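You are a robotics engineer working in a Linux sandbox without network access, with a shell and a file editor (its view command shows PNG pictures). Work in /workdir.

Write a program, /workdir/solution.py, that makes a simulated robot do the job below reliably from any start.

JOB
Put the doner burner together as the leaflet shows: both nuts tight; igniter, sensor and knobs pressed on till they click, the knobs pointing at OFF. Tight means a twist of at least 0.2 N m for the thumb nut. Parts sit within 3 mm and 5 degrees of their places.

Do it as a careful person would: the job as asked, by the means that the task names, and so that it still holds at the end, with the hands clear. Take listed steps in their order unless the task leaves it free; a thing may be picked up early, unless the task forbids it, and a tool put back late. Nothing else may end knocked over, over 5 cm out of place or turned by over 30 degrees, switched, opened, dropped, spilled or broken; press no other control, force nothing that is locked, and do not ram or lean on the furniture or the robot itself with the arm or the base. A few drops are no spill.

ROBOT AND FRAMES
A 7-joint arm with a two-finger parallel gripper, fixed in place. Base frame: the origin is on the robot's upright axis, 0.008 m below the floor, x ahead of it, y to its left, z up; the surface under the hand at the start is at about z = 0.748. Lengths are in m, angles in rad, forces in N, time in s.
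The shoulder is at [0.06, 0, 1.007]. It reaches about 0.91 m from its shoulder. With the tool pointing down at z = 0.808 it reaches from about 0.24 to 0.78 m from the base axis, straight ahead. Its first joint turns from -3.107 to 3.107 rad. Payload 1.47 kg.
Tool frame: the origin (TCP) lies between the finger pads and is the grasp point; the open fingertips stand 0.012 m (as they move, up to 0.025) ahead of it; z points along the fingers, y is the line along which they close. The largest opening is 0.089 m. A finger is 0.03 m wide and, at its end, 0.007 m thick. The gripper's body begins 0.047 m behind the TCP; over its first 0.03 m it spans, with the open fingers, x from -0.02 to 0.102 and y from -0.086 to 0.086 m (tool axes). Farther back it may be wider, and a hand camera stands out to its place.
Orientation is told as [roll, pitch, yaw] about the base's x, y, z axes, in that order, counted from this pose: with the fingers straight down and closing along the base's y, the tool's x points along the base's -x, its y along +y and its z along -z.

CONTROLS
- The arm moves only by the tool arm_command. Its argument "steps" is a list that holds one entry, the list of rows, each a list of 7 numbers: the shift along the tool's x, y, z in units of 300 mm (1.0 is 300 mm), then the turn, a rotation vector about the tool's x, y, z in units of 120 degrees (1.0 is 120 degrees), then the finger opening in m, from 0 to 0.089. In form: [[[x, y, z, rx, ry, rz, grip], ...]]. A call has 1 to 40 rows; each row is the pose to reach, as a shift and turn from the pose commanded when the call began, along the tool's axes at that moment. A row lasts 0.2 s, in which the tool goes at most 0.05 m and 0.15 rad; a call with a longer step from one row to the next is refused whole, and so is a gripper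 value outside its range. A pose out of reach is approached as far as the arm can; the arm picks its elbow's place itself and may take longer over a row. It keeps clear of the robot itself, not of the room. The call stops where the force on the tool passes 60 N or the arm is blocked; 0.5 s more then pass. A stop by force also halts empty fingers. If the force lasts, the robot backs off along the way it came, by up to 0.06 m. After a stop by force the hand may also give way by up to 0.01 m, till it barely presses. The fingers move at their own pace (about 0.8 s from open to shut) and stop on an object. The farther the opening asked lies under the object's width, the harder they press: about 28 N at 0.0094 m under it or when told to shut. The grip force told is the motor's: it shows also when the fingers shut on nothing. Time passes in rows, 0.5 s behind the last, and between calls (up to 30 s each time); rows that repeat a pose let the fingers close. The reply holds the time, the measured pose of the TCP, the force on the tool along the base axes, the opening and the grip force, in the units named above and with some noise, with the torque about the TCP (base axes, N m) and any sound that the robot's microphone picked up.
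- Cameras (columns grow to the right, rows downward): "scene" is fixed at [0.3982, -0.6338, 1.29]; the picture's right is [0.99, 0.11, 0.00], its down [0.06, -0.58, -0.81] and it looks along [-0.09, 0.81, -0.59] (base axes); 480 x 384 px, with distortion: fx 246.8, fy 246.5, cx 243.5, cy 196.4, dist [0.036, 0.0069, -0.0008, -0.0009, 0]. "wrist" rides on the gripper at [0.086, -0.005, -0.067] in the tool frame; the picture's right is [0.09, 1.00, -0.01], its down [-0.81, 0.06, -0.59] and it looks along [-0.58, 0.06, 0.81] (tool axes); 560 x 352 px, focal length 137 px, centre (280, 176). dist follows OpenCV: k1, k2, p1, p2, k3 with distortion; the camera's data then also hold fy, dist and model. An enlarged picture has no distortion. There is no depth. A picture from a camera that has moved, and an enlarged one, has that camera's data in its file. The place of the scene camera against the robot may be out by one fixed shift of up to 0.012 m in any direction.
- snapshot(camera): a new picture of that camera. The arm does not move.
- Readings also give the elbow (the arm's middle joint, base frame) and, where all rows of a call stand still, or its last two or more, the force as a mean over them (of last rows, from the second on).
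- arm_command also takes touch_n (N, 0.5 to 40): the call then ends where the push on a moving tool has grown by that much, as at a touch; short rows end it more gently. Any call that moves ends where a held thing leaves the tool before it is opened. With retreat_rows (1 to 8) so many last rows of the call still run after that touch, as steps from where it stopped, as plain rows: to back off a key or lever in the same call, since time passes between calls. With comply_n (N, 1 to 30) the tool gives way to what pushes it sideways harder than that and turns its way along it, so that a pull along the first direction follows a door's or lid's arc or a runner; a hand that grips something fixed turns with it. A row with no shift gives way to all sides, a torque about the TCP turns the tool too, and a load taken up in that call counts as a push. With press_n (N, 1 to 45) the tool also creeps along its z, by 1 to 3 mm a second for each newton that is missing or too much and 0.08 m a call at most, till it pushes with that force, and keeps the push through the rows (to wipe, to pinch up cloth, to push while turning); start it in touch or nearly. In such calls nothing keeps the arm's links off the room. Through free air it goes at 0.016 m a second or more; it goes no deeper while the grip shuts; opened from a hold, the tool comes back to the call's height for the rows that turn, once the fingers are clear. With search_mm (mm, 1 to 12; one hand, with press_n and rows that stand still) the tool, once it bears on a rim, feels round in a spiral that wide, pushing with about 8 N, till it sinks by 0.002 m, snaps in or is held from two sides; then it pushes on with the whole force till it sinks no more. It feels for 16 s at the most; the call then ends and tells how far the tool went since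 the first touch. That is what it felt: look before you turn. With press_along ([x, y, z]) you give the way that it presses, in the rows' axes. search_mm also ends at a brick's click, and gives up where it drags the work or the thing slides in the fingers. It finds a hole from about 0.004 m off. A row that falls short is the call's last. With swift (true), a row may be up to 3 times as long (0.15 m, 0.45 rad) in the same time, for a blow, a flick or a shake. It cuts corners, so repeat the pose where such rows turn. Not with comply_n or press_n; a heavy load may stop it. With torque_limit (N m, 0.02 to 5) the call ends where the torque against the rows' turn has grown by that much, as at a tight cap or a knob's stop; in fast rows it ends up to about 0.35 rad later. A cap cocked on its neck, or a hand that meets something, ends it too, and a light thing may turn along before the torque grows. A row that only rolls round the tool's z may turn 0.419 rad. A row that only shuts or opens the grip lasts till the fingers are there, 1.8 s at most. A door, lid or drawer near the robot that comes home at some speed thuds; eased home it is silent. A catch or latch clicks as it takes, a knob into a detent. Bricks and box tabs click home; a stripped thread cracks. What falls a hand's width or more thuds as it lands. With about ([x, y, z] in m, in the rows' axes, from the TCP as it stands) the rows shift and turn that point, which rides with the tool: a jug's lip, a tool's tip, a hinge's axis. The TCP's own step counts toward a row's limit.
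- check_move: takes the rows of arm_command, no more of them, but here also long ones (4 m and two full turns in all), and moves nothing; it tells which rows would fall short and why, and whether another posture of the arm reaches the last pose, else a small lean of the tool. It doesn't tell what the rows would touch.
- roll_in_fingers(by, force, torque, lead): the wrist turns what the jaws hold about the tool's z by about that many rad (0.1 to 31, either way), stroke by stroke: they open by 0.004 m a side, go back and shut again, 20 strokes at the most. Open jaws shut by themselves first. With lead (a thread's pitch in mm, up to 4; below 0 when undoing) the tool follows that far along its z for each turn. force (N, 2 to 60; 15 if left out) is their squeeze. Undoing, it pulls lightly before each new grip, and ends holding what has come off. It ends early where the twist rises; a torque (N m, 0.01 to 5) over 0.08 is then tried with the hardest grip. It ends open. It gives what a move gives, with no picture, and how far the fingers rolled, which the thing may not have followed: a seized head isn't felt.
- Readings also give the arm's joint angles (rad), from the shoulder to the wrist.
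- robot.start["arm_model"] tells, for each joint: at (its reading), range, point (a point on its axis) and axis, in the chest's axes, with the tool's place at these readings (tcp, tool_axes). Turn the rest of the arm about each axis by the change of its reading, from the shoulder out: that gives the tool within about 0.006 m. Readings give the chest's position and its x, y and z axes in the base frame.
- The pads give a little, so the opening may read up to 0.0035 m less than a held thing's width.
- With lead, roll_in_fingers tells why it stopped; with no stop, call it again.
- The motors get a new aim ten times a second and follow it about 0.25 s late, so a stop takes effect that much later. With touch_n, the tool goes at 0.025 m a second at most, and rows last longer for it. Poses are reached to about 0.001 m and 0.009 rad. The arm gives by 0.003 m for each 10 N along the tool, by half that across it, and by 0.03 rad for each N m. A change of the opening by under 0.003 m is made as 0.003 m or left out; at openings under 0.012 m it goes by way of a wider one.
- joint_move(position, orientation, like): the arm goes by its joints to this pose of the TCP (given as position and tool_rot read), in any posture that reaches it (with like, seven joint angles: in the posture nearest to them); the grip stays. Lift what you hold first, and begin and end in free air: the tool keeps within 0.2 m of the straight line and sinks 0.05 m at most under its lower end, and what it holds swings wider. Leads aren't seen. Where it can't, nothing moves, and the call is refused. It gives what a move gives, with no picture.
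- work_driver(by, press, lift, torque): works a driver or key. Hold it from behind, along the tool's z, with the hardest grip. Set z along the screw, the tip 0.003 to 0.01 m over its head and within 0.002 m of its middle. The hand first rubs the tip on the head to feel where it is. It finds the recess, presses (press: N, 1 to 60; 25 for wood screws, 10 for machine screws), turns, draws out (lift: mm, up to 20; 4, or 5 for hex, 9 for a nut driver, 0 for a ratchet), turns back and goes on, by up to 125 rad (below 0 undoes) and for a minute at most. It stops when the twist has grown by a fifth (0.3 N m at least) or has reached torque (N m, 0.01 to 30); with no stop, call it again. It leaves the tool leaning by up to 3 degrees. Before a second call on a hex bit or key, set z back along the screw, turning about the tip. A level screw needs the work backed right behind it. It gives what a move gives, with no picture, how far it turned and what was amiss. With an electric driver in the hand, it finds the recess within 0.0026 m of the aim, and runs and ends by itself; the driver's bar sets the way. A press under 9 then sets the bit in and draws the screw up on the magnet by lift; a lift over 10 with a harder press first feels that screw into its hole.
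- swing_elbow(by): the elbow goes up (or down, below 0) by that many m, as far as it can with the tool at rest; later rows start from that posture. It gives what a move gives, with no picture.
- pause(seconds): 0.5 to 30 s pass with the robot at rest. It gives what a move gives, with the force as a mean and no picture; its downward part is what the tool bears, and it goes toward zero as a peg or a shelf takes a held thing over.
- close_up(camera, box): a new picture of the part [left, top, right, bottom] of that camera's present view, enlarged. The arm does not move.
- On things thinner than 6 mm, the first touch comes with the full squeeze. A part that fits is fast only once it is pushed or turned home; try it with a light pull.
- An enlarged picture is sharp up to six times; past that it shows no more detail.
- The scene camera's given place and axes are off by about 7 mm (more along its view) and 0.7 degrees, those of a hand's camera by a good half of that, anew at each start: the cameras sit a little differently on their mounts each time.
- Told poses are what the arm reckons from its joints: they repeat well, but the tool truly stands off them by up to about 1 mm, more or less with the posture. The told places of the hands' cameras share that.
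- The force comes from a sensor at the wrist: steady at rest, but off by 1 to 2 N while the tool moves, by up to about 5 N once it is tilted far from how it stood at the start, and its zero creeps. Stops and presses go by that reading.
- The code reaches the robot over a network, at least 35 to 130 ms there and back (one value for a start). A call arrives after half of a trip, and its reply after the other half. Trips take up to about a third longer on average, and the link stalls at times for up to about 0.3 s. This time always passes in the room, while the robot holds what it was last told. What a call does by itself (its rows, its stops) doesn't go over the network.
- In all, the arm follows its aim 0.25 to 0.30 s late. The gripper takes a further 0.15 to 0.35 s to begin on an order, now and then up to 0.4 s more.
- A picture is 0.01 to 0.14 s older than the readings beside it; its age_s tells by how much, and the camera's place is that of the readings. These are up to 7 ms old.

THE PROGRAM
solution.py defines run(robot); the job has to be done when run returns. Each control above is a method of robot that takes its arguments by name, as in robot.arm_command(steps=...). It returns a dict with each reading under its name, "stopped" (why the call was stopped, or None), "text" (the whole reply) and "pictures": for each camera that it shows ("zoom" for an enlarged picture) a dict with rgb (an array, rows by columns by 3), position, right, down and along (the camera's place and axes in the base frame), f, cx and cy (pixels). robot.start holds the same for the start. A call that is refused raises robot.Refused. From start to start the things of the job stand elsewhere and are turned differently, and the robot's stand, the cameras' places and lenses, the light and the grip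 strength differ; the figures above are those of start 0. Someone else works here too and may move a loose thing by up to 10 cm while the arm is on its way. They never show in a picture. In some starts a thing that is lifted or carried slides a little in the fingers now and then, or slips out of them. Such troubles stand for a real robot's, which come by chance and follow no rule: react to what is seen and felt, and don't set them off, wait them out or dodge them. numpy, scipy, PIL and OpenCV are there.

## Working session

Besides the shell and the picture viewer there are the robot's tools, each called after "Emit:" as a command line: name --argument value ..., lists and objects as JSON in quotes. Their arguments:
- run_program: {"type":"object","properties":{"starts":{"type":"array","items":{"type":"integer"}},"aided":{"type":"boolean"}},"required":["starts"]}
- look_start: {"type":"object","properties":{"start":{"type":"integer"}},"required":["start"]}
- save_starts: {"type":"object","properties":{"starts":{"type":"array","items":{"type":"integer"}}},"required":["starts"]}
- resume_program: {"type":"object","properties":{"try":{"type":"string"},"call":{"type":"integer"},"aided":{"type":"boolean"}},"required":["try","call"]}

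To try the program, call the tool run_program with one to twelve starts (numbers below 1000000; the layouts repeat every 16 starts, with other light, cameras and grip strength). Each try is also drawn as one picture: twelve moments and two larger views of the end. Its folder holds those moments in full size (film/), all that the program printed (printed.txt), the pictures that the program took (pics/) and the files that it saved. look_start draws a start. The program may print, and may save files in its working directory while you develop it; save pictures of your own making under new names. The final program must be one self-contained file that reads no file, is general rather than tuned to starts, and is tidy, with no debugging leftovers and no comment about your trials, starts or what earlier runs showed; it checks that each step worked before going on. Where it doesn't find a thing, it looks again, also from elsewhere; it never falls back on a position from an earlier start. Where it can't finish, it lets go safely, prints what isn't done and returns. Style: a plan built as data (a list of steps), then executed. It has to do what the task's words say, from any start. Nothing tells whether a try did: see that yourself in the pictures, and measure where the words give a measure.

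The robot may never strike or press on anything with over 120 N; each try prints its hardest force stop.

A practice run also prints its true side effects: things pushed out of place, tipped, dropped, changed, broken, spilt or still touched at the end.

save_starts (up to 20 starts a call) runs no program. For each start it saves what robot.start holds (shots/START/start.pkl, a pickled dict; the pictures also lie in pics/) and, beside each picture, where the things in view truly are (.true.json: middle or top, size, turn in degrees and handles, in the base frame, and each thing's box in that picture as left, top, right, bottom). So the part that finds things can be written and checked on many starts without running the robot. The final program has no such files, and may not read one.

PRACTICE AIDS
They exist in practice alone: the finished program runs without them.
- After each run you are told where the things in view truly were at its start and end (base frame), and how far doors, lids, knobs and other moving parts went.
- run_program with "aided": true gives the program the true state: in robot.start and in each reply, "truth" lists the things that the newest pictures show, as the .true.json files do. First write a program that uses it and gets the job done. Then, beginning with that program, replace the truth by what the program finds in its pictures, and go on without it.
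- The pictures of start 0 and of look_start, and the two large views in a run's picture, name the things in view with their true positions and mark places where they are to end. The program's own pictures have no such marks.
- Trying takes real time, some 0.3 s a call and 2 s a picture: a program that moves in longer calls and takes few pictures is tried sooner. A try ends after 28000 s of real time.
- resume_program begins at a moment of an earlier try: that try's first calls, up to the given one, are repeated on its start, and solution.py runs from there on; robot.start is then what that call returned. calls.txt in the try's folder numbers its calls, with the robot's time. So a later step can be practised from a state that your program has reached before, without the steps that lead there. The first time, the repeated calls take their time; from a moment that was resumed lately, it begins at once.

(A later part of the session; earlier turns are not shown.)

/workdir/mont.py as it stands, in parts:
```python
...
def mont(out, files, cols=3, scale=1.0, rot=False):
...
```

Emit:
run_program --starts '[8,9,10,11,12,13,14,15]' --aided true

```text
start 8: the program ran to its end; ended at 120 s after 108 calls; force stops 0; side effects: none; picture: runs/008_start8/film.png
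truly, at the start (base frame, m): burner case middle [0.725, 0.194, 0.792], turned -73.0 degrees; burner tile middle [0.438, 0.471, 0.755], turned -44.0 degrees; burner tile middle [0.682, 0.459, 0.755], turned -125.0 degrees; burner tile middle [0.344, 0.226, 0.755], turned 30.0 degrees; burner tile middle [0.467, 0.629, 0.755], turned 122.0 degrees; burner guard middle [0.517, 0.262, 0.766], turned -96.0 degrees; spacer middle [0.523, -0.252, 0.76], turned 158.0 degrees; spacer middle [0.62, -0.015, 0.76], turned -13.0 degrees; thumb nut middle [0.744, -0.092, 0.764], turned -104.0 degrees; gas knob middle [0.55, -0.112, 0.763], turned -166.0 degrees; spark igniter middle [0.717, -0.154, 0.781], turned -49.0 degrees; thumb nut middle [0.835, -0.109, 0.756], turned -124.0 degrees; gas knob middle [0.627, -0.259, 0.77], turned 16.0 degrees; flame sensor middle [0.753, -0.22, 0.781], turned 95.0 degrees; guard rest middle [0.537, 0.266, 0.756], turned -86.0 degrees
truly, at the end (base frame, m): burner case middle [0.725, 0.194, 0.792], turned -73.0 degrees; burner tile middle [0.438, 0.471, 0.755], turned -44.0 degrees; burner tile middle [0.682, 0.459, 0.755], turned -125.0 degrees; burner tile middle [0.344, 0.226, 0.755], turned 30.0 degrees; burner tile middle [0.467, 0.629, 0.755], turned 122.0 degrees; burner guard middle [0.517, 0.262, 0.766], turned -96.0 degrees; spacer middle [0.523, -0.252, 0.76], turned 158.0 degrees; spacer middle [0.62, -0.015, 0.76], turned -13.0 degrees; thumb nut middle [0.744, -0.092, 0.764], turned -104.0 degrees; gas knob middle [0.55, -0.112, 0.763], turned -166.0 degrees; spark igniter middle [0.717, -0.154, 0.781], turned -49.0 degrees; thumb nut middle [0.835, -0.109, 0.756], turned -124.0 degrees; gas knob middle [0.627, -0.259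, 0.77], turned 16.0 degrees; flame sensor middle [0.753, -0.22, 0.781], turned 95.0 degrees; guard rest middle [0.537, 0.266, 0.756], turned -86.0 degrees

start 9: the program ran to its end; ended at 120 s after 108 calls; force stops 0; side effects: none; picture: runs/008_start9/film.png
truly, at the start (base frame, m): burner case middle [0.709, 0.038, 0.793], turned -92.0 degrees; burner tile middle [0.519, 0.399, 0.755], turned 79.0 degrees; burner tile middle [0.385, 0.11, 0.755], turned 13.0 degrees; burner tile middle [0.511, 0.263, 0.755], turned 142.0 degrees; burner tile middle [0.629, 0.404, 0.755], turned -86.0 degrees; burner guard middle [0.535, 0.022, 0.767], turned 113.0 degrees; spacer middle [0.439, -0.005, 0.76], turned 130.0 degrees; spacer middle [0.724, -0.378, 0.76], turned -22.0 degrees; thumb nut middle [0.753, -0.258, 0.756], turned 45.0 degrees; gas knob middle [0.516, -0.254, 0.77], turned -168.0 degrees; spark igniter middle [0.595, -0.392, 0.782], turned -113.0 degrees; thumb nut middle [0.489, -0.012, 0.756], turned 118.0 degrees; gas knob middle [0.62, -0.462, 0.763], turned -117.0 degrees; flame sensor middle [0.597, -0.299, 0.782], turned 80.0 degrees; guard rest middle [0.554, 0.027, 0.756], turned -80.0 degrees
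truly, at the end (base frame, m): burner case middle [0.709, 0.038, 0.793], turned -92.0 degrees; burner tile middle [0.519, 0.399, 0.755], turned 79.0 degrees; burner tile middle [0.385, 0.11, 0.755], turned 13.0 degrees; burner tile middle [0.511, 0.263, 0.755], turned 142.0 degrees; burner tile middle [0.629, 0.404, 0.755], turned -86.0 degrees; burner guard middle [0.535, 0.022, 0.767], turned 113.0 degrees; spacer middle [0.439, -0.005, 0.76], turned 130.0 degrees; spacer middle [0.724, -0.378, 0.76], turned -22.0 degrees; thumb nut middle [0.753, -0.258, 0.756], turned 45.0 degrees; gas knob middle [0.516, -0.254, 0.77], turned -168.0 degrees; spark igniter middle [0.595, -0.392, 0.782], turned -113.0 degrees; thumb nut middle [0.489, -0.012, 0.756], turned 118.0 degrees; gas knob middle [0.62, -0.462, 0.763], turned -117.0 degrees; flame sensor middle [0.597, -0.299, 0.782], turned 80.0 degrees; guard rest middle [0.554, 0.027, 0.756], turned -80.0 degrees; burner leaflet middle [0.961, 0.111, 0.876], turned -72.0 degrees

start 10: the program ran to its end; ended at 128 s after 112 calls; force stops 0; side effects: none; picture: runs/008_start10/film.png
truly, at the start (base frame, m): burner case middle [0.723, 0.026, 0.778], turned -85.0 degrees; burner tile middle [0.592, 0.542, 0.738], turned -160.0 degrees; burner tile middle [0.763, 0.371, 0.738], turned -91.0 degrees; burner tile middle [0.444, 0.381, 0.738], turned -8.0 degrees; burner tile middle [0.629, 0.341, 0.738], turned -35.0 degrees; burner guard middle [0.55, 0.078, 0.75], turned 83.0 degrees; spacer middle [0.503, -0.153, 0.743], turned -39.0 degrees; spacer middle [0.382, -0.31, 0.743], turned 161.0 degrees; thumb nut middle [0.759, -0.297, 0.739], turned -57.0 degrees; gas knob middle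 [0.624, -0.366, 0.754], turned -52.0 degrees; spark igniter middle [0.687, -0.369, 0.766], turned 158.0 degrees; thumb nut middle [0.594, -0.256, 0.747], turned -117.0 degrees; gas knob middle [0.549, -0.477, 0.746], turned 153.0 degrees; flame sensor middle [0.67, -0.304, 0.766], turned -55.0 degrees; parts board middle [0.606, -0.306, 0.743], turned -73.0 degrees; guard rest middle [0.55, 0.078, 0.739], turned -97.0 degrees
truly, at the end (base frame, m): burner case middle [0.723, 0.026, 0.778], turned -85.0 degrees; burner tile middle [0.592, 0.542, 0.738], turned -160.0 degrees; burner tile middle [0.763, 0.371, 0.738], turned -91.0 degrees; burner tile middle [0.444, 0.381, 0.738], turned -8.0 degrees; burner tile middle [0.629, 0.341, 0.738], turned -35.0 degrees; burner guard middle [0.55, 0.078, 0.75], turned 83.0 degrees; spacer middle [0.503, -0.153, 0.743], turned -39.0 degrees; spacer middle [0.382, -0.31, 0.743], turned 161.0 degrees; thumb nut middle [0.594, -0.256, 0.747], turned -117.0 degrees; guard rest middle [0.55, 0.078, 0.739], turned -97.0 degrees; burner leaflet middle [0.94, 0.042, 0.854], turned -87.0 degrees

start 11: the program ran to its end; ended at 113 s after 108 calls; force stops 0; side effects: none; picture: runs/008_start11/film.png
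truly, at the start (base frame, m): burner case middle [0.649, 0.099, 0.777], turned -64.0 degrees; burner tile middle [0.355, 0.44, 0.738], turned -44.0 degrees; burner tile middle [0.754, 0.421, 0.738], turned -36.0 degrees; burner tile middle [0.659, 0.355, 0.738], turned 155.0 degrees; burner tile middle [0.531, 0.398, 0.738], turned -7.0 degrees; burner guard middle [0.456, 0.095, 0.75], turned 103.0 degrees; spacer middle [0.527, -0.105, 0.742], turned -84.0 degrees; spacer middle [0.528, -0.393, 0.742], turned -148.0 degrees; thumb nut middle [0.463, -0.45, 0.738], turned 146.0 degrees; gas knob middle [0.344, -0.25, 0.745], turned 162.0 degrees; spark igniter middle [0.694, -0.357, 0.765], turned 56.0 degrees; thumb nut middle [0.421, -0.386, 0.738], turned -51.0 degrees; gas knob middle [0.631, -0.373, 0.753], turned -22.0 degrees; flame sensor middle [0.719, -0.375, 0.765], turned -119.0 degrees; guard rest middle [0.442, 0.118, 0.738], turned -72.0 degrees; parts board middle [0.648, -0.333, 0.742], turned -55.0 degrees
truly, at the end (base frame, m): burner case middle [0.649, 0.099, 0.777], turned -64.0 degrees; burner tile middle [0.355, 0.44, 0.738], turned -44.0 degrees; burner tile middle [0.754, 0.421, 0.738], turned -36.0 degrees; burner tile middle [0.659, 0.355, 0.738], turned 155.0 degrees; burner tile middle [0.531, 0.398, 0.738], turned -7.0 degrees; burner guard middle [0.456, 0.095, 0.75], turned 103.0 degrees; spacer middle [0.527, -0.105, 0.742], turned -84.0 degrees; gas knob middle [0.344, -0.25, 0.745], turned 162.0 degrees; thumb nut middle [0.421, -0.386, 0.738], turned -51.0 degrees; guard rest middle [0.442, 0.118, 0.738], turned -72.0 degrees

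start 12: the program ran to its end; ended at 100 s after 100 calls; force stops 0; side effects: none; picture: runs/008_start12/film.png
truly, at the start (base frame, m): burner case middle [0.698, -0.09, 0.784], turned -84.0 degrees; burner tile middle [0.637, 0.158, 0.744], turned 86.0 degrees; burner tile middle [0.709, 0.233, 0.744], turned -52.0 degrees; burner tile middle [0.633, 0.283, 0.744], turned 135.0 degrees; burner tile middle [0.336, 0.062, 0.744], turned 71.0 degrees; burner guard middle [0.516, -0.096, 0.756], turned 88.0 degrees; spacer middle [0.462, -0.196, 0.749], turned 55.0 degrees; spacer middle [0.454, -0.275, 0.749], turned 105.0 degrees; thumb nut middle [0.729, -0.359, 0.745], turned 96.0 degrees; gas knob middle [0.501, -0.425, 0.761], turned -119.0 degrees; spark igniter middle [0.609, -0.474, 0.773], turned -102.0 degrees; thumb nut middle [0.438, -0.353, 0.745], turned -79.0 degrees; gas knob middle [0.4, -0.479, 0.752], turned 93.0 degrees; flame sensor middle [0.574, -0.551, 0.773], turned 1.0 degrees; guard rest middle [0.533, -0.084, 0.745], turned -89.0 degrees
truly, at the end (base frame, m): burner case middle [0.698, -0.09, 0.784], turned -84.0 degrees; burner tile middle [0.637, 0.158, 0.744], turned 86.0 degrees; burner tile middle [0.709, 0.233, 0.744], turned -52.0 degrees; burner tile middle [0.633, 0.283, 0.744], turned 135.0 degrees; burner tile middle [0.336, 0.062, 0.744], turned 71.0 degrees; burner guard middle [0.516, -0.096, 0.756], turned 88.0 degrees; spacer middle [0.462, -0.196, 0.749], turned 55.0 degrees; spacer middle [0.454, -0.275, 0.749], turned 105.0 degrees; thumb nut middle [0.729, -0.359, 0.745], turned 96.0 degrees; gas knob middle [0.501, -0.425, 0.761], turned -119.0 degrees; thumb nut middle [0.438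, -0.353, 0.745], turned -79.0 degrees; guard rest middle [0.533, -0.084, 0.745], turned -89.0 degrees

start 13: the program ran to its end; ended at 117 s after 108 calls; force stops 0; side effects: none; picture: runs/008_start13/film.png
truly, at the start (base frame, m): burner case middle [0.655, 0.205, 0.785], turned -90.0 degrees; burner tile middle [0.421, 0.466, 0.746], turned -171.0 degrees; burner tile middle [0.314, 0.566, 0.746], turned 135.0 degrees; burner tile middle [0.365, 0.213, 0.746], turned -49.0 degrees; burner tile middle [0.615, 0.531, 0.746], turned -48.0 degrees; burner guard middle [0.508, 0.222, 0.758], turned -94.0 degrees; spacer middle [0.505, -0.354, 0.75], turned 18.0 degrees; spacer middle [0.703, -0.069, 0.75], turned 68.0 degrees; thumb nut middle [0.592, -0.1, 0.755], turned -152.0 degrees; gas knob middle [0.463, -0.175, 0.754], turned -159.0 degrees; spark igniter middle [0.679, -0.228, 0.774], turned -115.0 degrees; thumb nut middle [0.86, -0.068, 0.746], turned -86.0 degrees; gas knob middle [0.591, -0.356, 0.754], turned -97.0 degrees; flame sensor middle [0.645, -0.177, 0.774], turned 49.0 degrees; guard rest middle [0.514, 0.216, 0.747], turned -86.0 degrees; parts board middle [0.618, -0.161, 0.75], turned -61.0 degrees
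truly, at the end (base frame, m): burner case middle [0.655, 0.205, 0.785], turned -90.0 degrees; burner tile middle [0.421, 0.466, 0.746], turned -171.0 degrees; burner tile middle [0.314, 0.566, 0.746], turned 135.0 degrees; burner tile middle [0.365, 0.213, 0.746], turned -49.0 degrees; burner tile middle [0.615, 0.531, 0.746], turned -48.0 degrees; burner guard middle [0.508, 0.222, 0.758], turned -94.0 degrees; spacer middle [0.505, -0.354, 0.75], turned 18.0 degrees; spacer middle [0.703, -0.069, 0.75], turned 68.0 degrees; thumb nut middle [0.592, -0.1, 0.755], turned -152.0 degrees; gas knob middle [0.463, -0.175, 0.754], turned -159.0 degrees; spark igniter middle [0.679, -0.228, 0.774], turned -115.0 degrees; thumb nut middle [0.86, -0.068, 0.746], turned -86.0 degrees; gas knob middle [0.591, -0.356, 0.754], turned -97.0 degrees; flame sensor middle [0.645, -0.177, 0.774], turned 49.0 degrees; guard rest middle [0.514, 0.216, 0.747], turned -86.0 degrees

start 14: the program ran to its end; ended at 133 s after 112 calls; force stops 0; side effects: none; picture: runs/008_start14/film.png
truly, at the start (base frame, m): burner case middle [0.7, 0.169, 0.791], turned -72.0 degrees; burner tile middle [0.561, 0.454, 0.752], turned 101.0 degrees; burner tile middle [0.298, 0.396, 0.752], turned 51.0 degrees; burner tile middle [0.543, 0.586, 0.752], turned 178.0 degrees; burner tile middle [0.777, 0.412, 0.752], turned 78.0 degrees; burner guard middle [0.492, 0.218, 0.763], turned 89.0 degrees; spacer middle [0.758, -0.152, 0.756], turned 15.0 degrees; spacer middle [0.503, -0.281, 0.756], turned -125.0 degrees; thumb nut middle [0.835, -0.163, 0.752], turned 84.0 degrees; gas knob middle [0.562, -0.266, 0.768], turned -37.0 degrees; spark igniter middle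 [0.651, -0.299, 0.779], turned 148.0 degrees; thumb nut middle [0.392, -0.25, 0.752], turned 177.0 degrees; gas knob middle [0.494, -0.343, 0.76], turned 7.0 degrees; flame sensor middle [0.65, -0.239, 0.779], turned -3.0 degrees; guard rest middle [0.492, 0.218, 0.752], turned -91.0 degrees; parts board middle [0.61, -0.238, 0.756], turned -94.0 degrees
truly, at the end (base frame, m): burner case middle [0.7, 0.169, 0.791], turned -72.0 degrees; burner tile middle [0.561, 0.454, 0.752], turned 101.0 degrees; burner tile middle [0.543, 0.586, 0.752], turned 178.0 degrees; burner tile middle [0.777, 0.412, 0.752], turned 78.0 degrees; burner guard middle [0.492, 0.218, 0.763], turned 89.0 degrees; spacer middle [0.758, -0.152, 0.756], turned 15.0 degrees; spacer middle [0.503, -0.281, 0.756], turned -125.0 degrees; thumb nut middle [0.835, -0.163, 0.752], turned 84.0 degrees; gas knob middle [0.562, -0.266, 0.768], turned -37.0 degrees; spark igniter middle [0.651, -0.299, 0.779], turned 148.0 degrees; thumb nut middle [0.392, -0.25, 0.752], turned 177.0 degrees; gas knob middle [0.494, -0.343, 0.76], turned 7.0 degrees; flame sensor middle [0.65, -0.239, 0.779], turned -3.0 degrees; guard rest middle [0.492, 0.218, 0.752], turned -91.0 degrees; burner leaflet middle [0.944, 0.126, 0.877], turned -90.0 degrees

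start 15: the program ran to its end; ended at 93 s after 104 calls; force stops 0; side effects: none; picture: runs/008_start15/film.png
truly, at the start (base frame, m): burner case middle [0.701, -0.066, 0.781], turned -80.0 degrees; burner tile middle [0.548, 0.196, 0.743], turned 69.0 degrees; burner tile middle [0.33, 0.118, 0.743], turned -14.0 degrees; burner tile middle [0.556, 0.43, 0.743], turned 60.0 degrees; burner tile middle [0.654, 0.291, 0.743], turned 158.0 degrees; burner guard middle [0.54, -0.052, 0.754], turned -94.0 degrees; spacer middle [0.522, -0.26, 0.747], turned 67.0 degrees; spacer middle [0.474, -0.363, 0.747], turned -80.0 degrees; thumb nut middle [0.467, -0.2, 0.744], turned 175.0 degrees; gas knob middle [0.579, -0.428, 0.758], turned -96.0 degrees; spark igniter middle [0.631, -0.462, 0.769], turned -47.0 degrees; thumb nut middle [0.363, -0.038, 0.744], turned -2.0 degrees; gas knob middle [0.351, -0.461, 0.75], turned -8.0 degrees; flame sensor middle [0.66, -0.424, 0.769], turned -137.0 degrees; guard rest middle [0.531, -0.027, 0.743], turned -81.0 degrees; parts board middle [0.609, -0.4, 0.747], turned -99.0 degrees
truly, at the end (base frame, m): burner case middle [0.701, -0.066, 0.781], turned -80.0 degrees; burner tile middle [0.548, 0.196, 0.743], turned 69.0 degrees; burner tile middle [0.33, 0.118, 0.743], turned -14.0 degrees; burner tile middle [0.556, 0.43, 0.743], turned 60.0 degrees; burner tile middle [0.654, 0.291, 0.743], turned 158.0 degrees; burner guard middle [0.54, -0.052, 0.754], turned -94.0 degrees; spacer middle [0.522, -0.26, 0.747], turned 67.0 degrees; spacer middle [0.474, -0.363, 0.747], turned -80.0 degrees; thumb nut middle [0.467, -0.2, 0.744], turned 175.0 degrees; gas knob middle [0.579, -0.428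, 0.758], turned -96.0 degrees; spark igniter middle [0.631, -0.462, 0.769], turned -47.0 degrees; thumb nut middle [0.363, -0.038, 0.744], turned -2.0 degrees; gas knob middle [0.351, -0.461, 0.75], turned -8.0 degrees; flame sensor middle [0.66, -0.424, 0.769], turned -137.0 degrees
```

```bash
cd /workdir && mkdir -p data && for s in 0 1 2 3 4 5 6 7; do cp runs/007_start$s/data.pkl data/d$s.pkl; done; for s in 8 9 10 11 12 13 14 15; do cp runs/008_start$s/data.pkl data/d$s.pkl; done
cat > dat.py <<'EOF'
import pickle, cv2, numpy as np
np.set_printoptions(precision=3,suppress=True,linewidth=200)
def load(s):
    d=pickle.load(open(f'/workdir/data/d{s}.pkl','rb'))
    for m in d['meta']: m['pic']['rgb']=cv2.imdecode(m['pic']['rgb'],1)
    return d
def tag(d,t): return [m for m in d['meta'] if m['tag']==t]
def things(d,n): return [t for t in d['things'] if t['name']==n]
def bgr(m): return m['pic']['rgb'][:,:,::-1].copy()
EOF
python3 -c "
from dat import *; from mont import mont
L=[];C=[]
for s in range(16):
    d=load(s)
    l=tag(d,'leaflet'); t=things(d,'burner leaflet'); c=things(d,'burner case')[0]
    print(s,[(x['centre'],x['size'],x['yaw'],x['tilt'],x['foot_top_z']) for x in t],c['centre'],c['yaw'],len(d['things']))
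    if l: L.append(bgr(l[0]))
    C.append(bgr(tag(d,'calib')[2]))
mont('tmp/m.png',L,4); mont('tmp/m2.png',C,4,0.85)
"
```

```text
0 [] [0.644, 0.073, 0.79] -98.0 16
1 [] [0.653, 0.353, 0.779] -88.0 16
2 [] [0.676, -0.073, 0.786] -114.0 16
3 [([0.87, -0.003, 0.878], [0.411, 0.188, 0.26], -88.0, 0, [0.748, 1.008])] [0.673, -0.03, 0.794] -86.0 17
4 [] [0.678, 0.143, 0.788] -88.0 16
5 [] [0.63, -0.271, 0.786] -106.0 16
6 [] [0.678, 0.138, 0.793] -80.0 16
7 [] [0.656, 0.205, 0.791] -84.0 16
8 [] [0.725, 0.194, 0.792] -73.0 16
9 [] [0.709, 0.038, 0.793] -92.0 16
10 [] [0.723, 0.026, 0.778] -85.0 16
11 [] [0.649, 0.099, 0.777] -64.0 16
12 [] [0.698, -0.09, 0.784] -84.0 15
13 [] [0.655, 0.205, 0.785] -90.0 16
14 [] [0.7, 0.169, 0.791] -72.0 16
15 [] [0.701, -0.066, 0.781] -80.0 16
```

View /workdir/tmp/m.png

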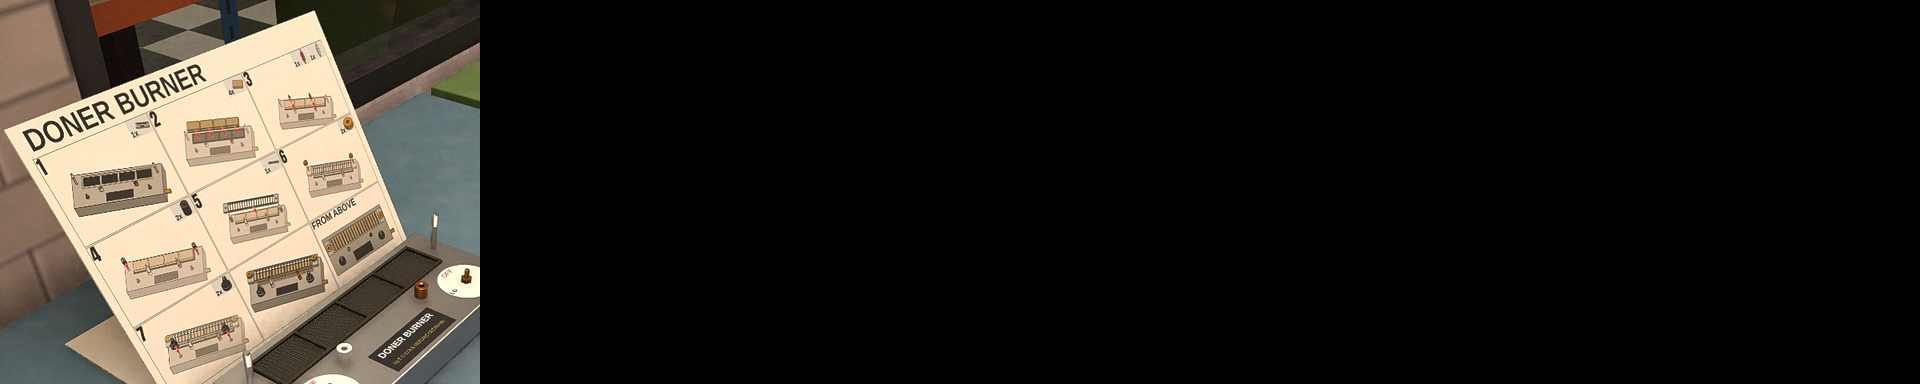

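View /workdir/tmp/m2.png

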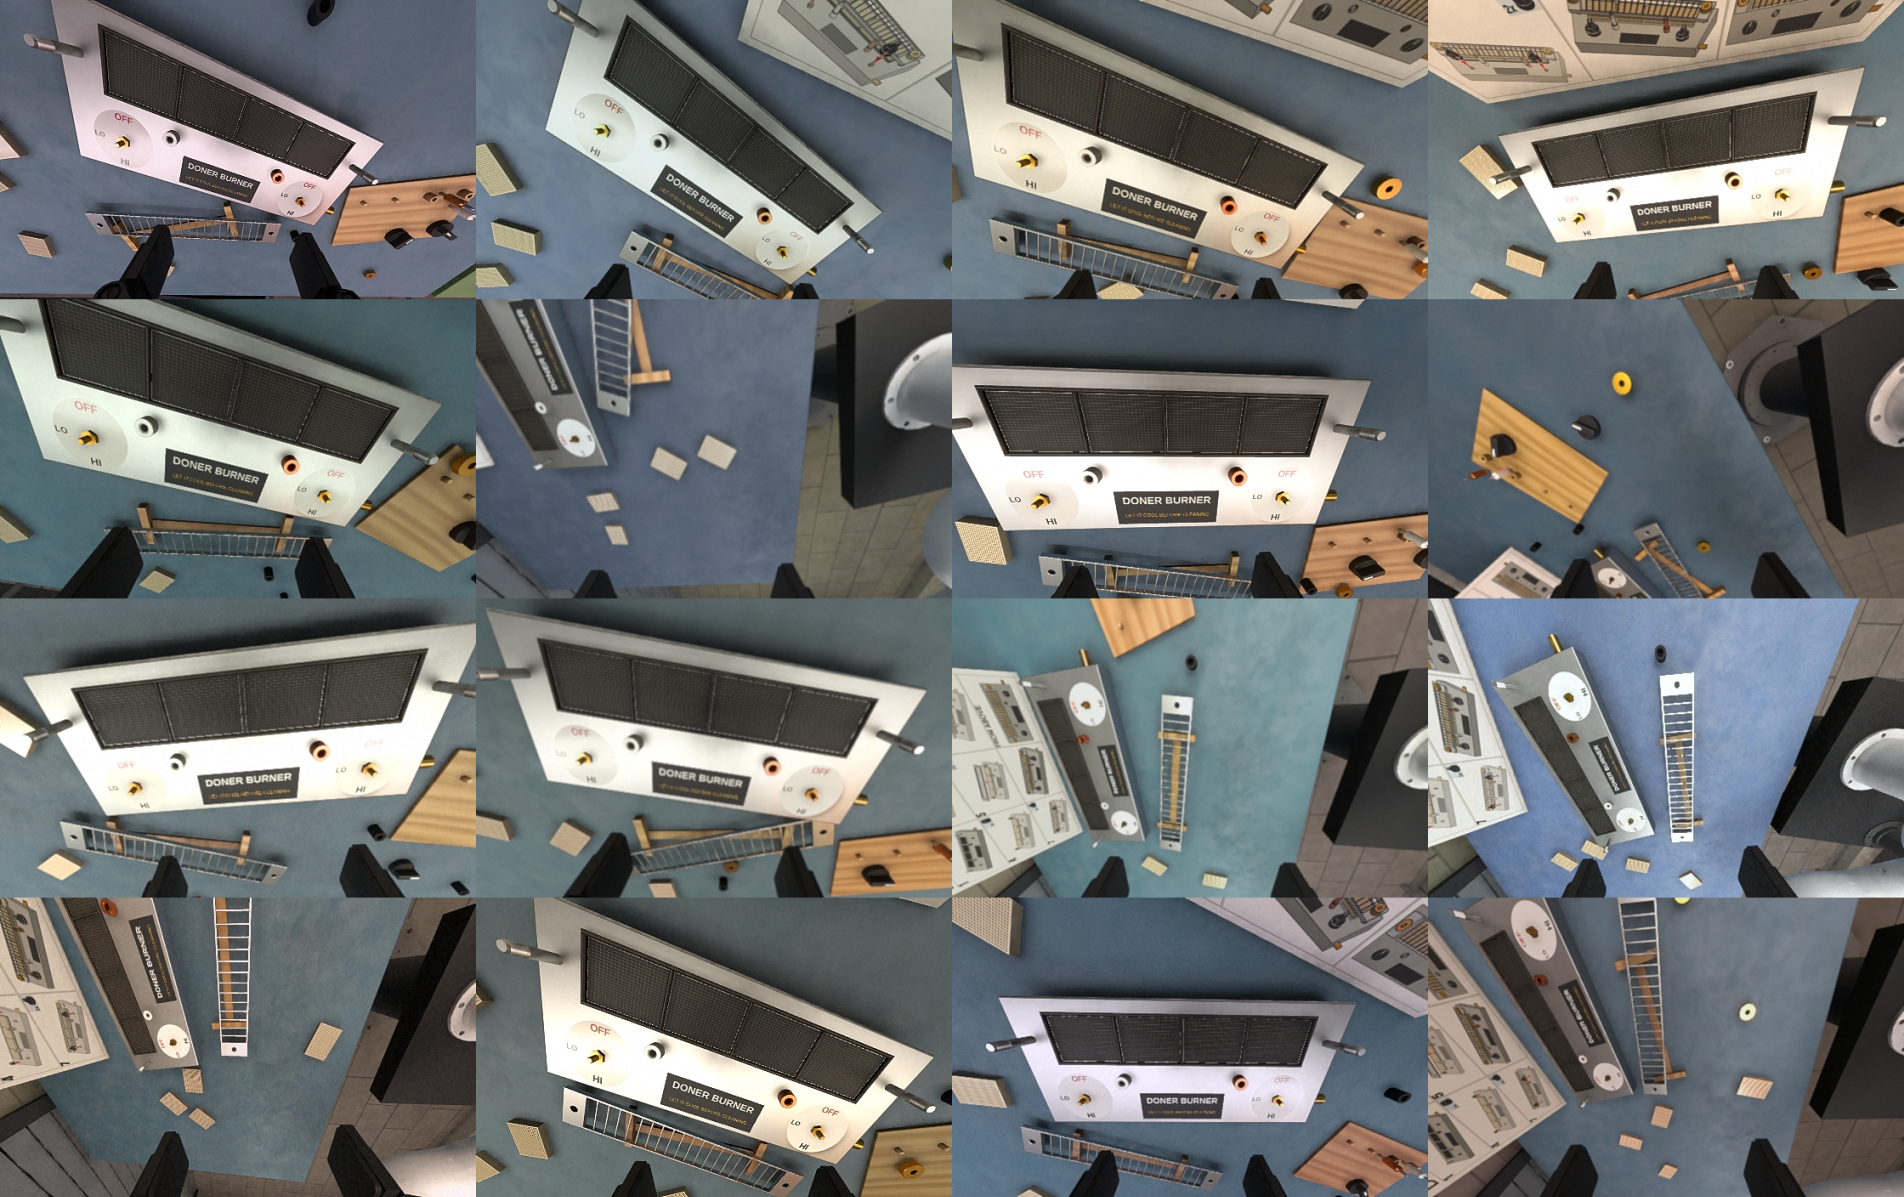

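```bash
cd /workdir && head -4 runs/007_start5/log.txt | cut -c1-420; echo; sed -n '1,14p' runs/008_start8/log.txt | cut -c1-250; python3 -c "
import pickle
for s in range(16):
    d=pickle.load(open(f'shots/{s}/start.pkl','rb')); print(s,d['joint angles'])
from dat import *
d=load(5); print(d['meta'][0]['read']['text'])
"
```

```text
3.9 [0.56 0.4  1.12] -3.141592653589793 [ 0.  -0.3] err [-165.7 -438.4  -45.9] [-2.536, -1.801, 0.36, 2.103, 1.225, 2.697, 3.061] [0.3141, 0.154, 0.9878] None
6.3 [0.56 0.   1.12] -3.141592653589793 [ 0.  -0.3] err [-165.7  -38.3  -46.3] [-2.534, -1.801, 0.36, 2.105, 1.225, 2.697, 3.061] [0.3141, 0.154, 0.9878] None
7.9 [ 0.56 -0.4   1.12] -3.141592653589793 [ 0.  -0.3] err [-165.7  361.7  -46.3] [-2.534, -1.801, 0.36, 2.105, 1.225, 2.697, 3.061] [0.3141, 0.154, 0.9878] None
9.5 [ 0.6   -0.271  0.916] -6.206720646409234 [-0. -0.] err [-205.7  232.7  157.7] [-2.534, -1.801, 0.36, 2.105, 1.225, 2.697, 3.061] [0.3141, 0.154, 0.9878] None

5.8 [0.56 0.4  1.12] -3.141592653589793 [ 0.  -0.3] err [-0.2  0.4  0.4] [0.791, 0.429, -0.061, 1.112, -0.18, 1.374, 0.75] [0.1819, 0.118, 1.2511] None
8.9 [0.56 0.   1.12] -3.141592653589793 [ 0.  -0.3] err [ 0.3 -0.6  0.6] [0.48, -0.183, -0.433, 1.876, -0.096, 1.127, 0.066] [0.064, -0.0229, 1.3041] None
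12.1 [ 0.56 -0.4   1.12] -3.141592653589793 [ 0.  -0.3] err [0.6 0.5 0.3] [-0.283, 0.525, -0.754, 1.082, 0.599, 1.475, -0.939] [0.2231, -0.0849, 1.241] None
17.1 [0.695 0.194 0.922] -5.445086854122376 [ 0. -0.] err [0.4 0.8 0.3] [0.752, 0.911, -0.866, 1.066, 0.653, 1.415, 2.314] [0.272, 0.143, 1.1599] None
20.0 [0.695 0.194 0.922] -4.1450868541223755 [ 0. -0.] err [0.4 0.5 0.8] [0.667, 0.845, -0.674, 1.077, 0.496, 1.368, 1.075] [0.2741, 0.1271, 1.1708] None
22.9 [0.695 0.194 0.922] -2.8450868541223757 [ 0. -0.] err [0.8 0.3 0.8] [0.564, 0.796, -0.469, 1.082, 0.337, 1.333, -0.154] [0.2769, 0.1089, 1.178] None
25.7 [0.695 0.194 0.922] -1.5450868541223757 [ 0. -0.] err [0.3 0.3 0.4] [0.45, 0.759, -0.26, 1.098, 0.182, 1.304, -1.388] [0.2811, 0.0921, 1.185] None
28.6 [0.695 0.194 0.922] -0.24508685412237563 [ 0. -0.] err [0.4 0.1 0.9] [0.326, 0.74, -0.051, 1.108, 0.035, 1.288, -2.618] [0.2851, 0.0729, 1.1882] None
33.3 [0.695 0.194 1.022] -2.8450868541223757 [ 0.012 -0.038] err [0.3 0.1 0.9] [0.506, 0.771, -0.456, 0.827, 0.314, 1.553, -0.117] [0.2788, 0.0951, 1.1838] None
34.8 [0.695 0.194 0.922] -2.8450868541223757 [ 0.131 -0.43 ] err [0.7 0.  0.9] [0.724, 0.466, -0.48, 1.775, 0.396, 0.52, -0.264] [0.206, 0.0969, 1.2479] None
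36.4 [0.695 0.194 0.882] -2.844886680750757 [0. 0.] err [ 0.9 -0.1 -0.2] [0.565, 0.81, -0.442, 1.171, 0.337, 1.227, -0.162] [0.279, 0.1119, 1.1749] None
39.4 [0.4 0.  1. ] -3.141592653589793 [0. 0.] err [ 0.  -0.  -0.3] [0.661, -0.56, -0.55, 2.382, -0.297, 1.26, 0.274] [-0.0159, -0.0939, 1.279] None
41.4 [0.5 0.  1. ] -3.141592653589793 [ 0.  -0.8] err [0.4 0.3 0.3] [0.305, -0.522, -0.445, 2.745, -0.869, 0.113, 0.648] [-0.0338, -0.053, 1.2848] None
42.4 [0.5 0.  1. ] -3.141592653589793 [ 0.  -0.8] err [0.4 0.1 0.2] [0.305, -0.522, -0.447, 2.745, -0.869, 0.113, 0.648] [-0.0329, -0.0529, 1.285] None
0 [0.798, 0.04, 0.024, 1.728, 0.0, 1.374, -2.32]
1 [1.379, -0.977, -0.761, 2.093, -0.632, 1.817, -2.426]
2 [1.422, -1.084, -0.85, 2.19, -0.747, 1.775, -2.395]
3 [0.89, -0.328, -0.649, 2.126, -0.204, 1.286, -2.817]
4 [0.812, -0.23, -0.176, 2.011, -0.04, 1.361, -2.492]
5 [-1.075, -0.136, -0.017, 1.991, 0.0, 1.285, 2.049]
6 [1.339, -0.894, -0.864, 2.224, -0.637, 1.592, -2.456]
7 [-0.757, -0.105, 0.014, 2.051, 0.002, 1.197, 2.396]
8 [0.745, -0.187, 0.023, 1.915, 0.003, 1.414, -2.374]
9 [0.658, -0.061, 0.007, 1.873, 0.0, 1.33, -2.475]
10 [-0.679, -0.293, 0.145, 2.1, 0.042, 1.332, 2.588]
11 [-1.677, -0.86, 1.08, 2.072, 0.733, 1.571, 2.349]
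12 [-0.632, -0.316, 0.192, 2.014, 0.063, 1.438, 2.683]
13 [1.484, -0.473, -0.953, 2.119, -0.393, 1.326, -2.459]
14 [1.761, -0.503, -1.386, 1.847, -0.501, 1.417, -2.656]
15 [-0.625, -0.129, 0.038, 1.929, 0.005, 1.342, 2.552]
time_s: 3.9
position: [0.3943, -0.0384, 1.0741]
tool_rot: [0.132, -0.026, -1.4]
ft_force: [0.4, 0.2, -0.2]
ft_torque: [0.0, 0.07, -0.02]
grip_width: 0.0889
gripper_force: 0.0
joint angles: [-2.536, -1.801, 0.36, 2.103, 1.225, 2.697, 3.061]
elbow: [0.3141, 0.154, 0.9878]
out of reach, approached as far as the arm can: row 12 (row 12: the arm would meet the robot's body; short by 0.03 m and 0.105 rad)
joints allow a turn about the tool's z of: [0.0, -6.283]
chest position: [-0.0, -0.0, 1.0072]
chest axes: [[1.0, 0.0, 0.0], [0.0, 1.0, 0.0], [0.0, 0.0, 1.0]]
```

```bash
cd /workdir && python3 -c "
from dat import *; from mont import mont
G=[0,1,2,3,4,6,8,9,13,14]
rows={n:[] for n in ['thumb nut','thumb nut2','spark igniter','flame sensor','spacer','gas knob','burner tile']}
for s in G:
    d=load(s)
    for n in rows:
        m=tag(d,n.rstrip('2'))[-1 if n[-1]=='2' else 0]
        h=176 if 'tile' in n else 130
        rows[n].append(cv2.resize(bgr(m)[176-h:176+h,280-h:280+h],(190,190),interpolation=cv2.INTER_AREA))
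mont('tmp/m.png',sum(rows.values(),[]),10)
d=load(4)
mont('tmp/m2.png',[bgr(m) for m in tag(d,'fingers')[::2]+tag(d,'burner guard')+tag(d,'parts board')+tag(load(9),'burner guard')],3)
"
```

```text
(no output)
```

View /workdir/tmp/m.png

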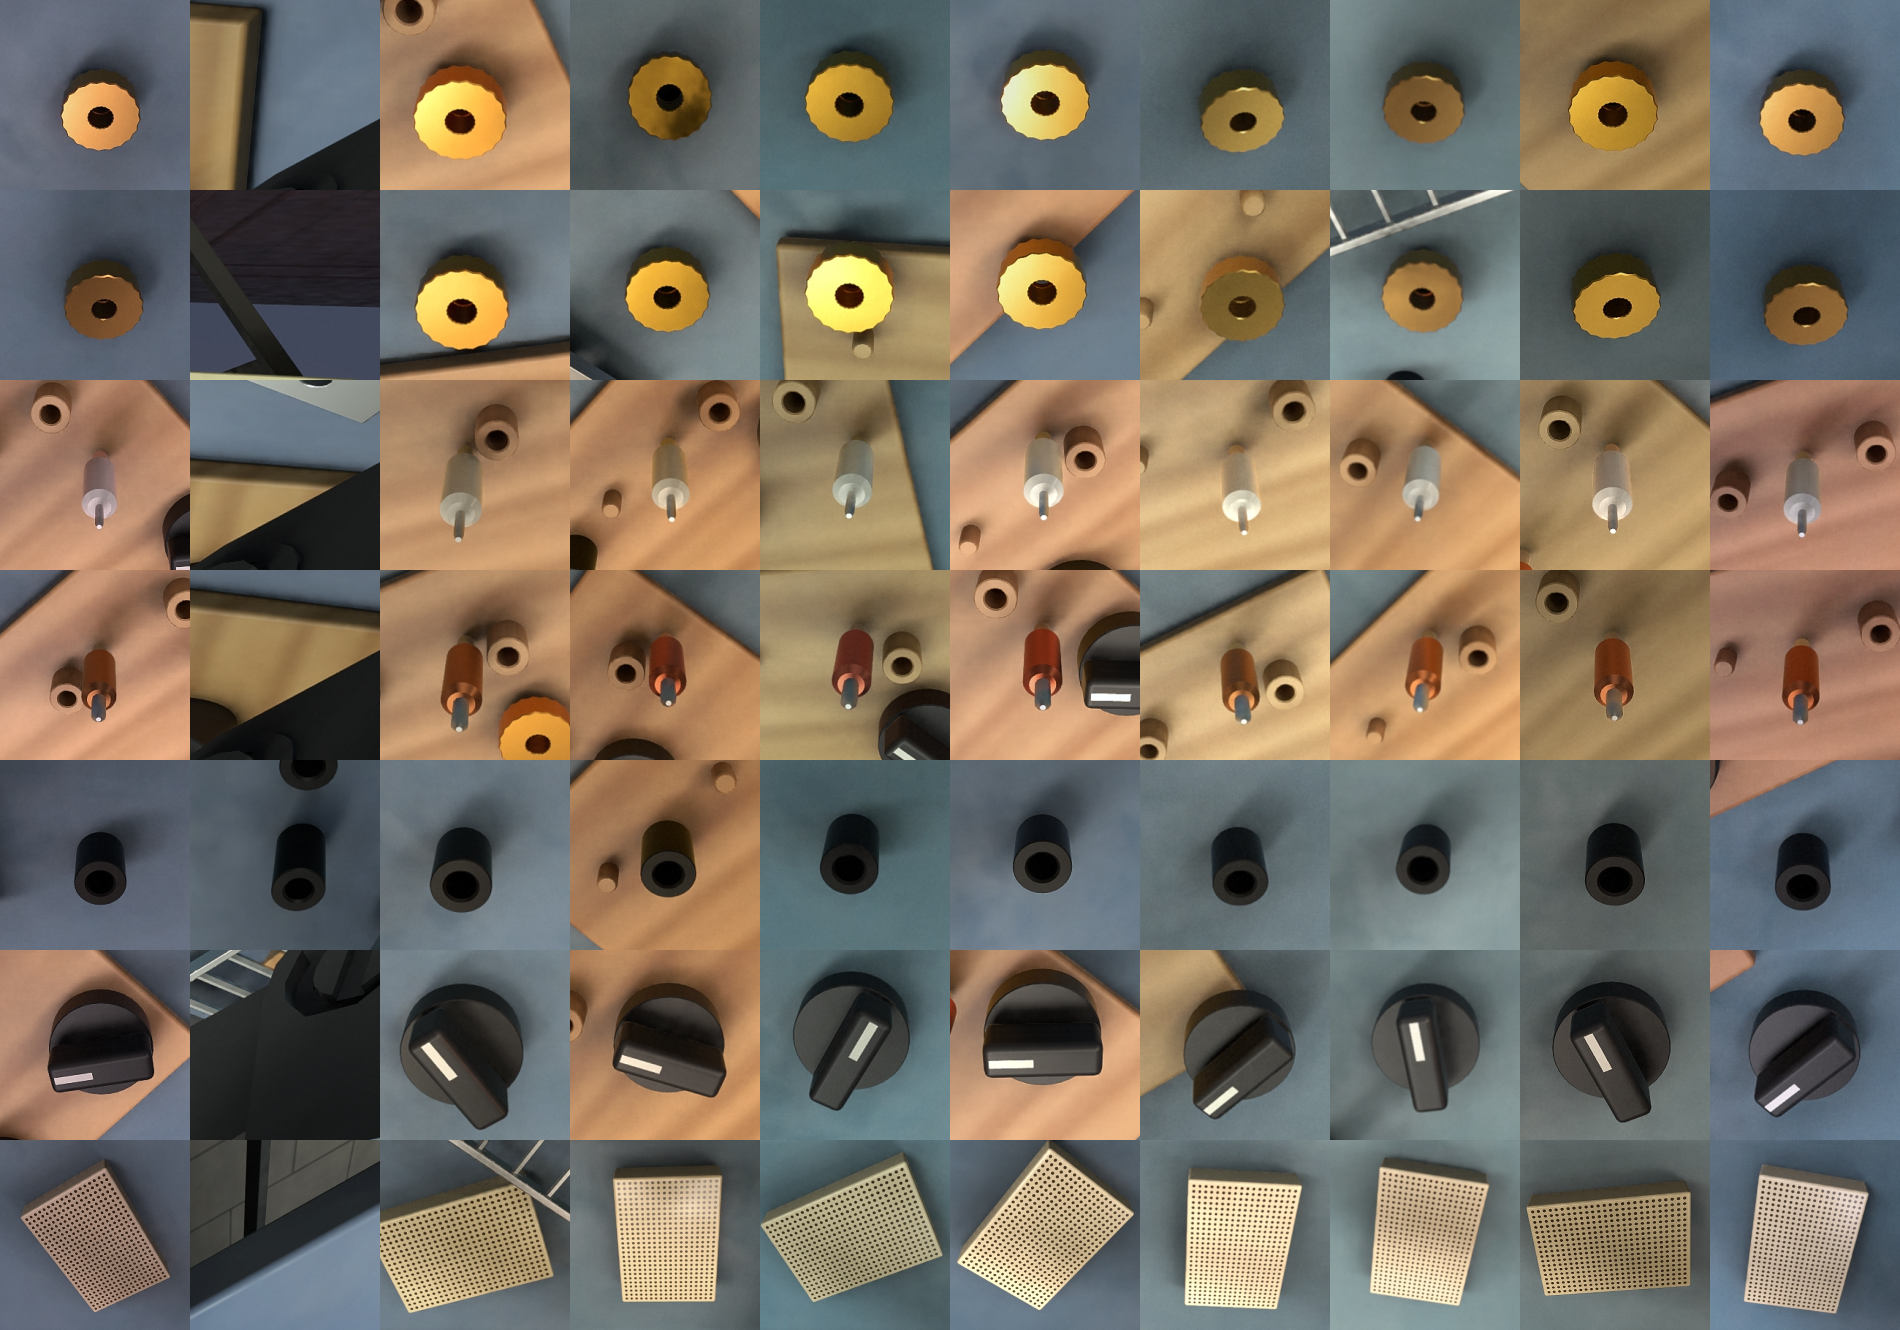

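View /workdir/tmp/m2.png

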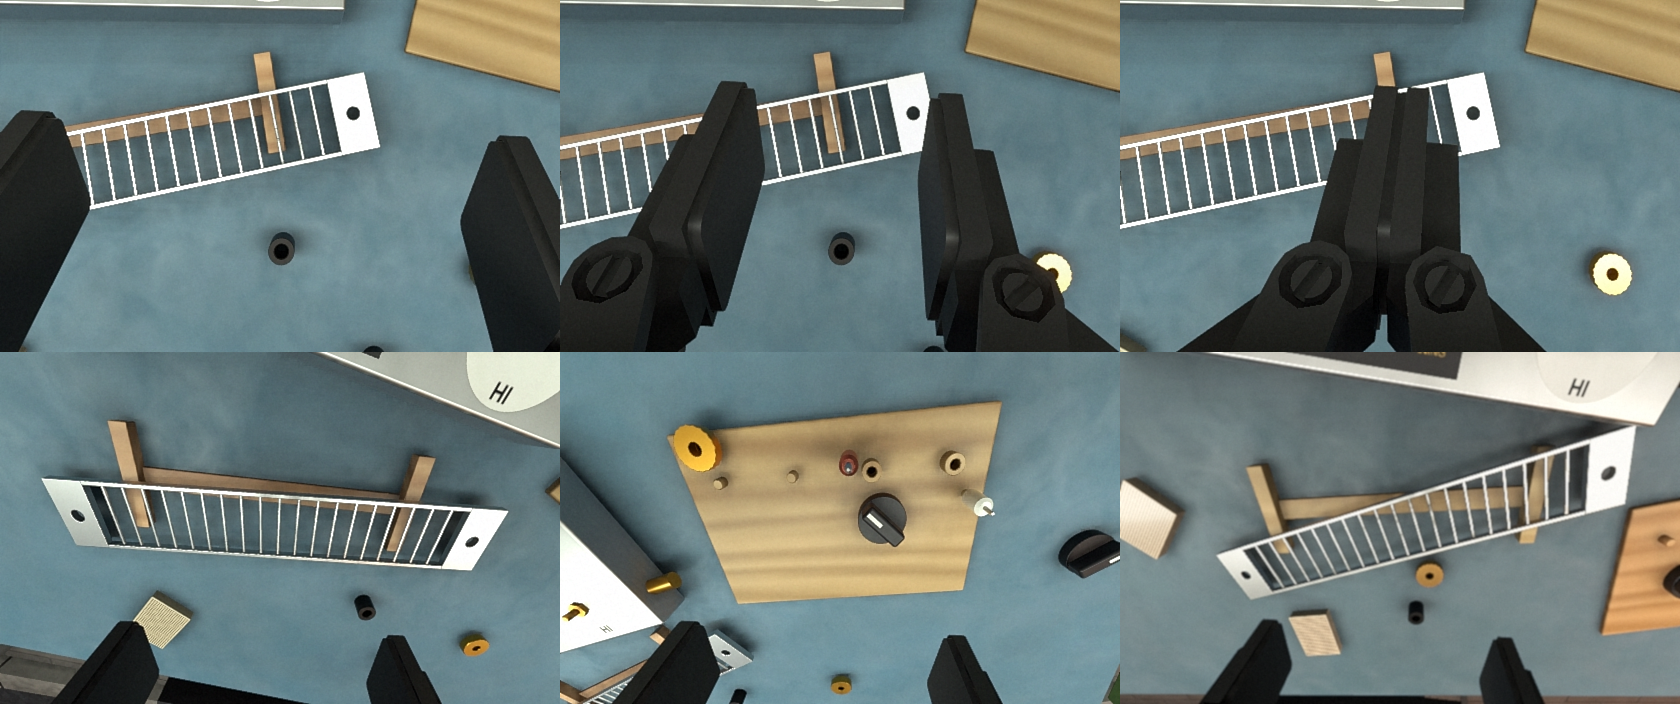

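```bash
cd /workdir
cat > src/a_base.py <<'EOF'
"""Puts the doner burner together as its leaflet shows.

The hand camera is calibrated on the burner case, every part is found by fitting its
shape to the edges in close-up pictures, and a list of steps (PLAN) is worked through.
Shapes are given in mm at nominal size; everything else is in m, rad, N and the base frame.
"""
from dataclasses import dataclass, field, replace

import cv2
import numpy as np
from scipy import ndimage
from scipy.spatial.transform import Rotation

UP = np.array([0.0, 0.0, 1.0])
MM = 0.001


class Trouble(Exception):
    """An action did not work out; its step may be tried again."""


# ---------------------------------------------------------------- geometry

def turn(vector):
    return Rotation.from_rotvec(vector).as_matrix()


def turn_z(angle):
    return turn(UP * angle)


def turn_vector(matrix):
    return Rotation.from_matrix(matrix).as_rotvec()


def norm(v):
    return np.linalg.norm(v, axis=-1)


def unit(v):
    v = np.asarray(v, float)
    return v / (norm(v)[..., None] + 1e-12)


def wrap(angle):
    return (angle + np.pi) % (2 * np.pi) - np.pi


def heading(angle):
    return np.stack([np.cos(angle), np.sin(angle), np.zeros_like(angle)], -1)


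def bearing(v):
    return np.arctan2(v[1], v[0])


def angle_between(a, b):
    return np.arctan2(norm(np.cross(a, b)), np.dot(a, b))


def swing(a, b):
    """The shortest turn, as a rotation vector, that takes direction a to b."""
    return unit(np.cross(a, b)) * angle_between(a, b)


@dataclass(frozen=True, eq=False)
class Pose:
    p: np.ndarray = field(default_factory=lambda: np.zeros(3))
    R: np.ndarray = field(default_factory=lambda: np.eye(3))

    def __mul__(self, other):
        return Pose(self.R @ other.p + self.p, self.R @ other.R)

    def inverse(self):
        return Pose(-self.R.T @ self.p, self.R.T)

    def out(self, points):
        return np.asarray(points) @ self.R.T + self.p

    def into(self, points):
        return (np.asarray(points) - self.p) @ self.R

    def shifted(self, by):
        return Pose(self.p + by, self.R)

    def turned(self, vector, about=None):
        about = self.p if about is None else about
        R = turn(vector)
        return Pose(about + R @ (self.p - about), R @ self.R)
EOF
cat > tmp/ortho.py <<'EOF'
import sys; sys.path.insert(0,'/workdir')
from dat import *; from mont import mont
exec(open('src/a_base.py').read())
d=load(14); c=things(d,'burner case')[0]; s=c['size'][0]/0.384
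P=Pose(np.array(c['centre'])*[1,1,0]+[0,0,c['foot_top_z'][0]+0.042*s],turn_z(np.radians(c['yaw'])))
out=[]
for m in (tag(d,'calib')[0],tag(d,'calib')[2]):
    pic=m['pic']; X,Y=np.meshgrid(np.arange(-200,200,0.25),np.arange(90,-90,-0.25))
    W=P.out(np.stack([X,Y,0*X],-1)*s*MM)-pic['position']
    u=pic['cx']-0.5+pic['f']*(W@pic['right'])/(W@pic['along']); v=pic['cy']-0.5+pic['f']*(W@pic['down'])/(W@pic['along'])
    im=cv2.remap(bgr(m),u.astype('f4'),v.astype('f4'),cv2.INTER_CUBIC); out.append(im)
mont('tmp/m.png',out[1:],1)
EOF
python3 tmp/ortho.py
```

```text
(no output)
```

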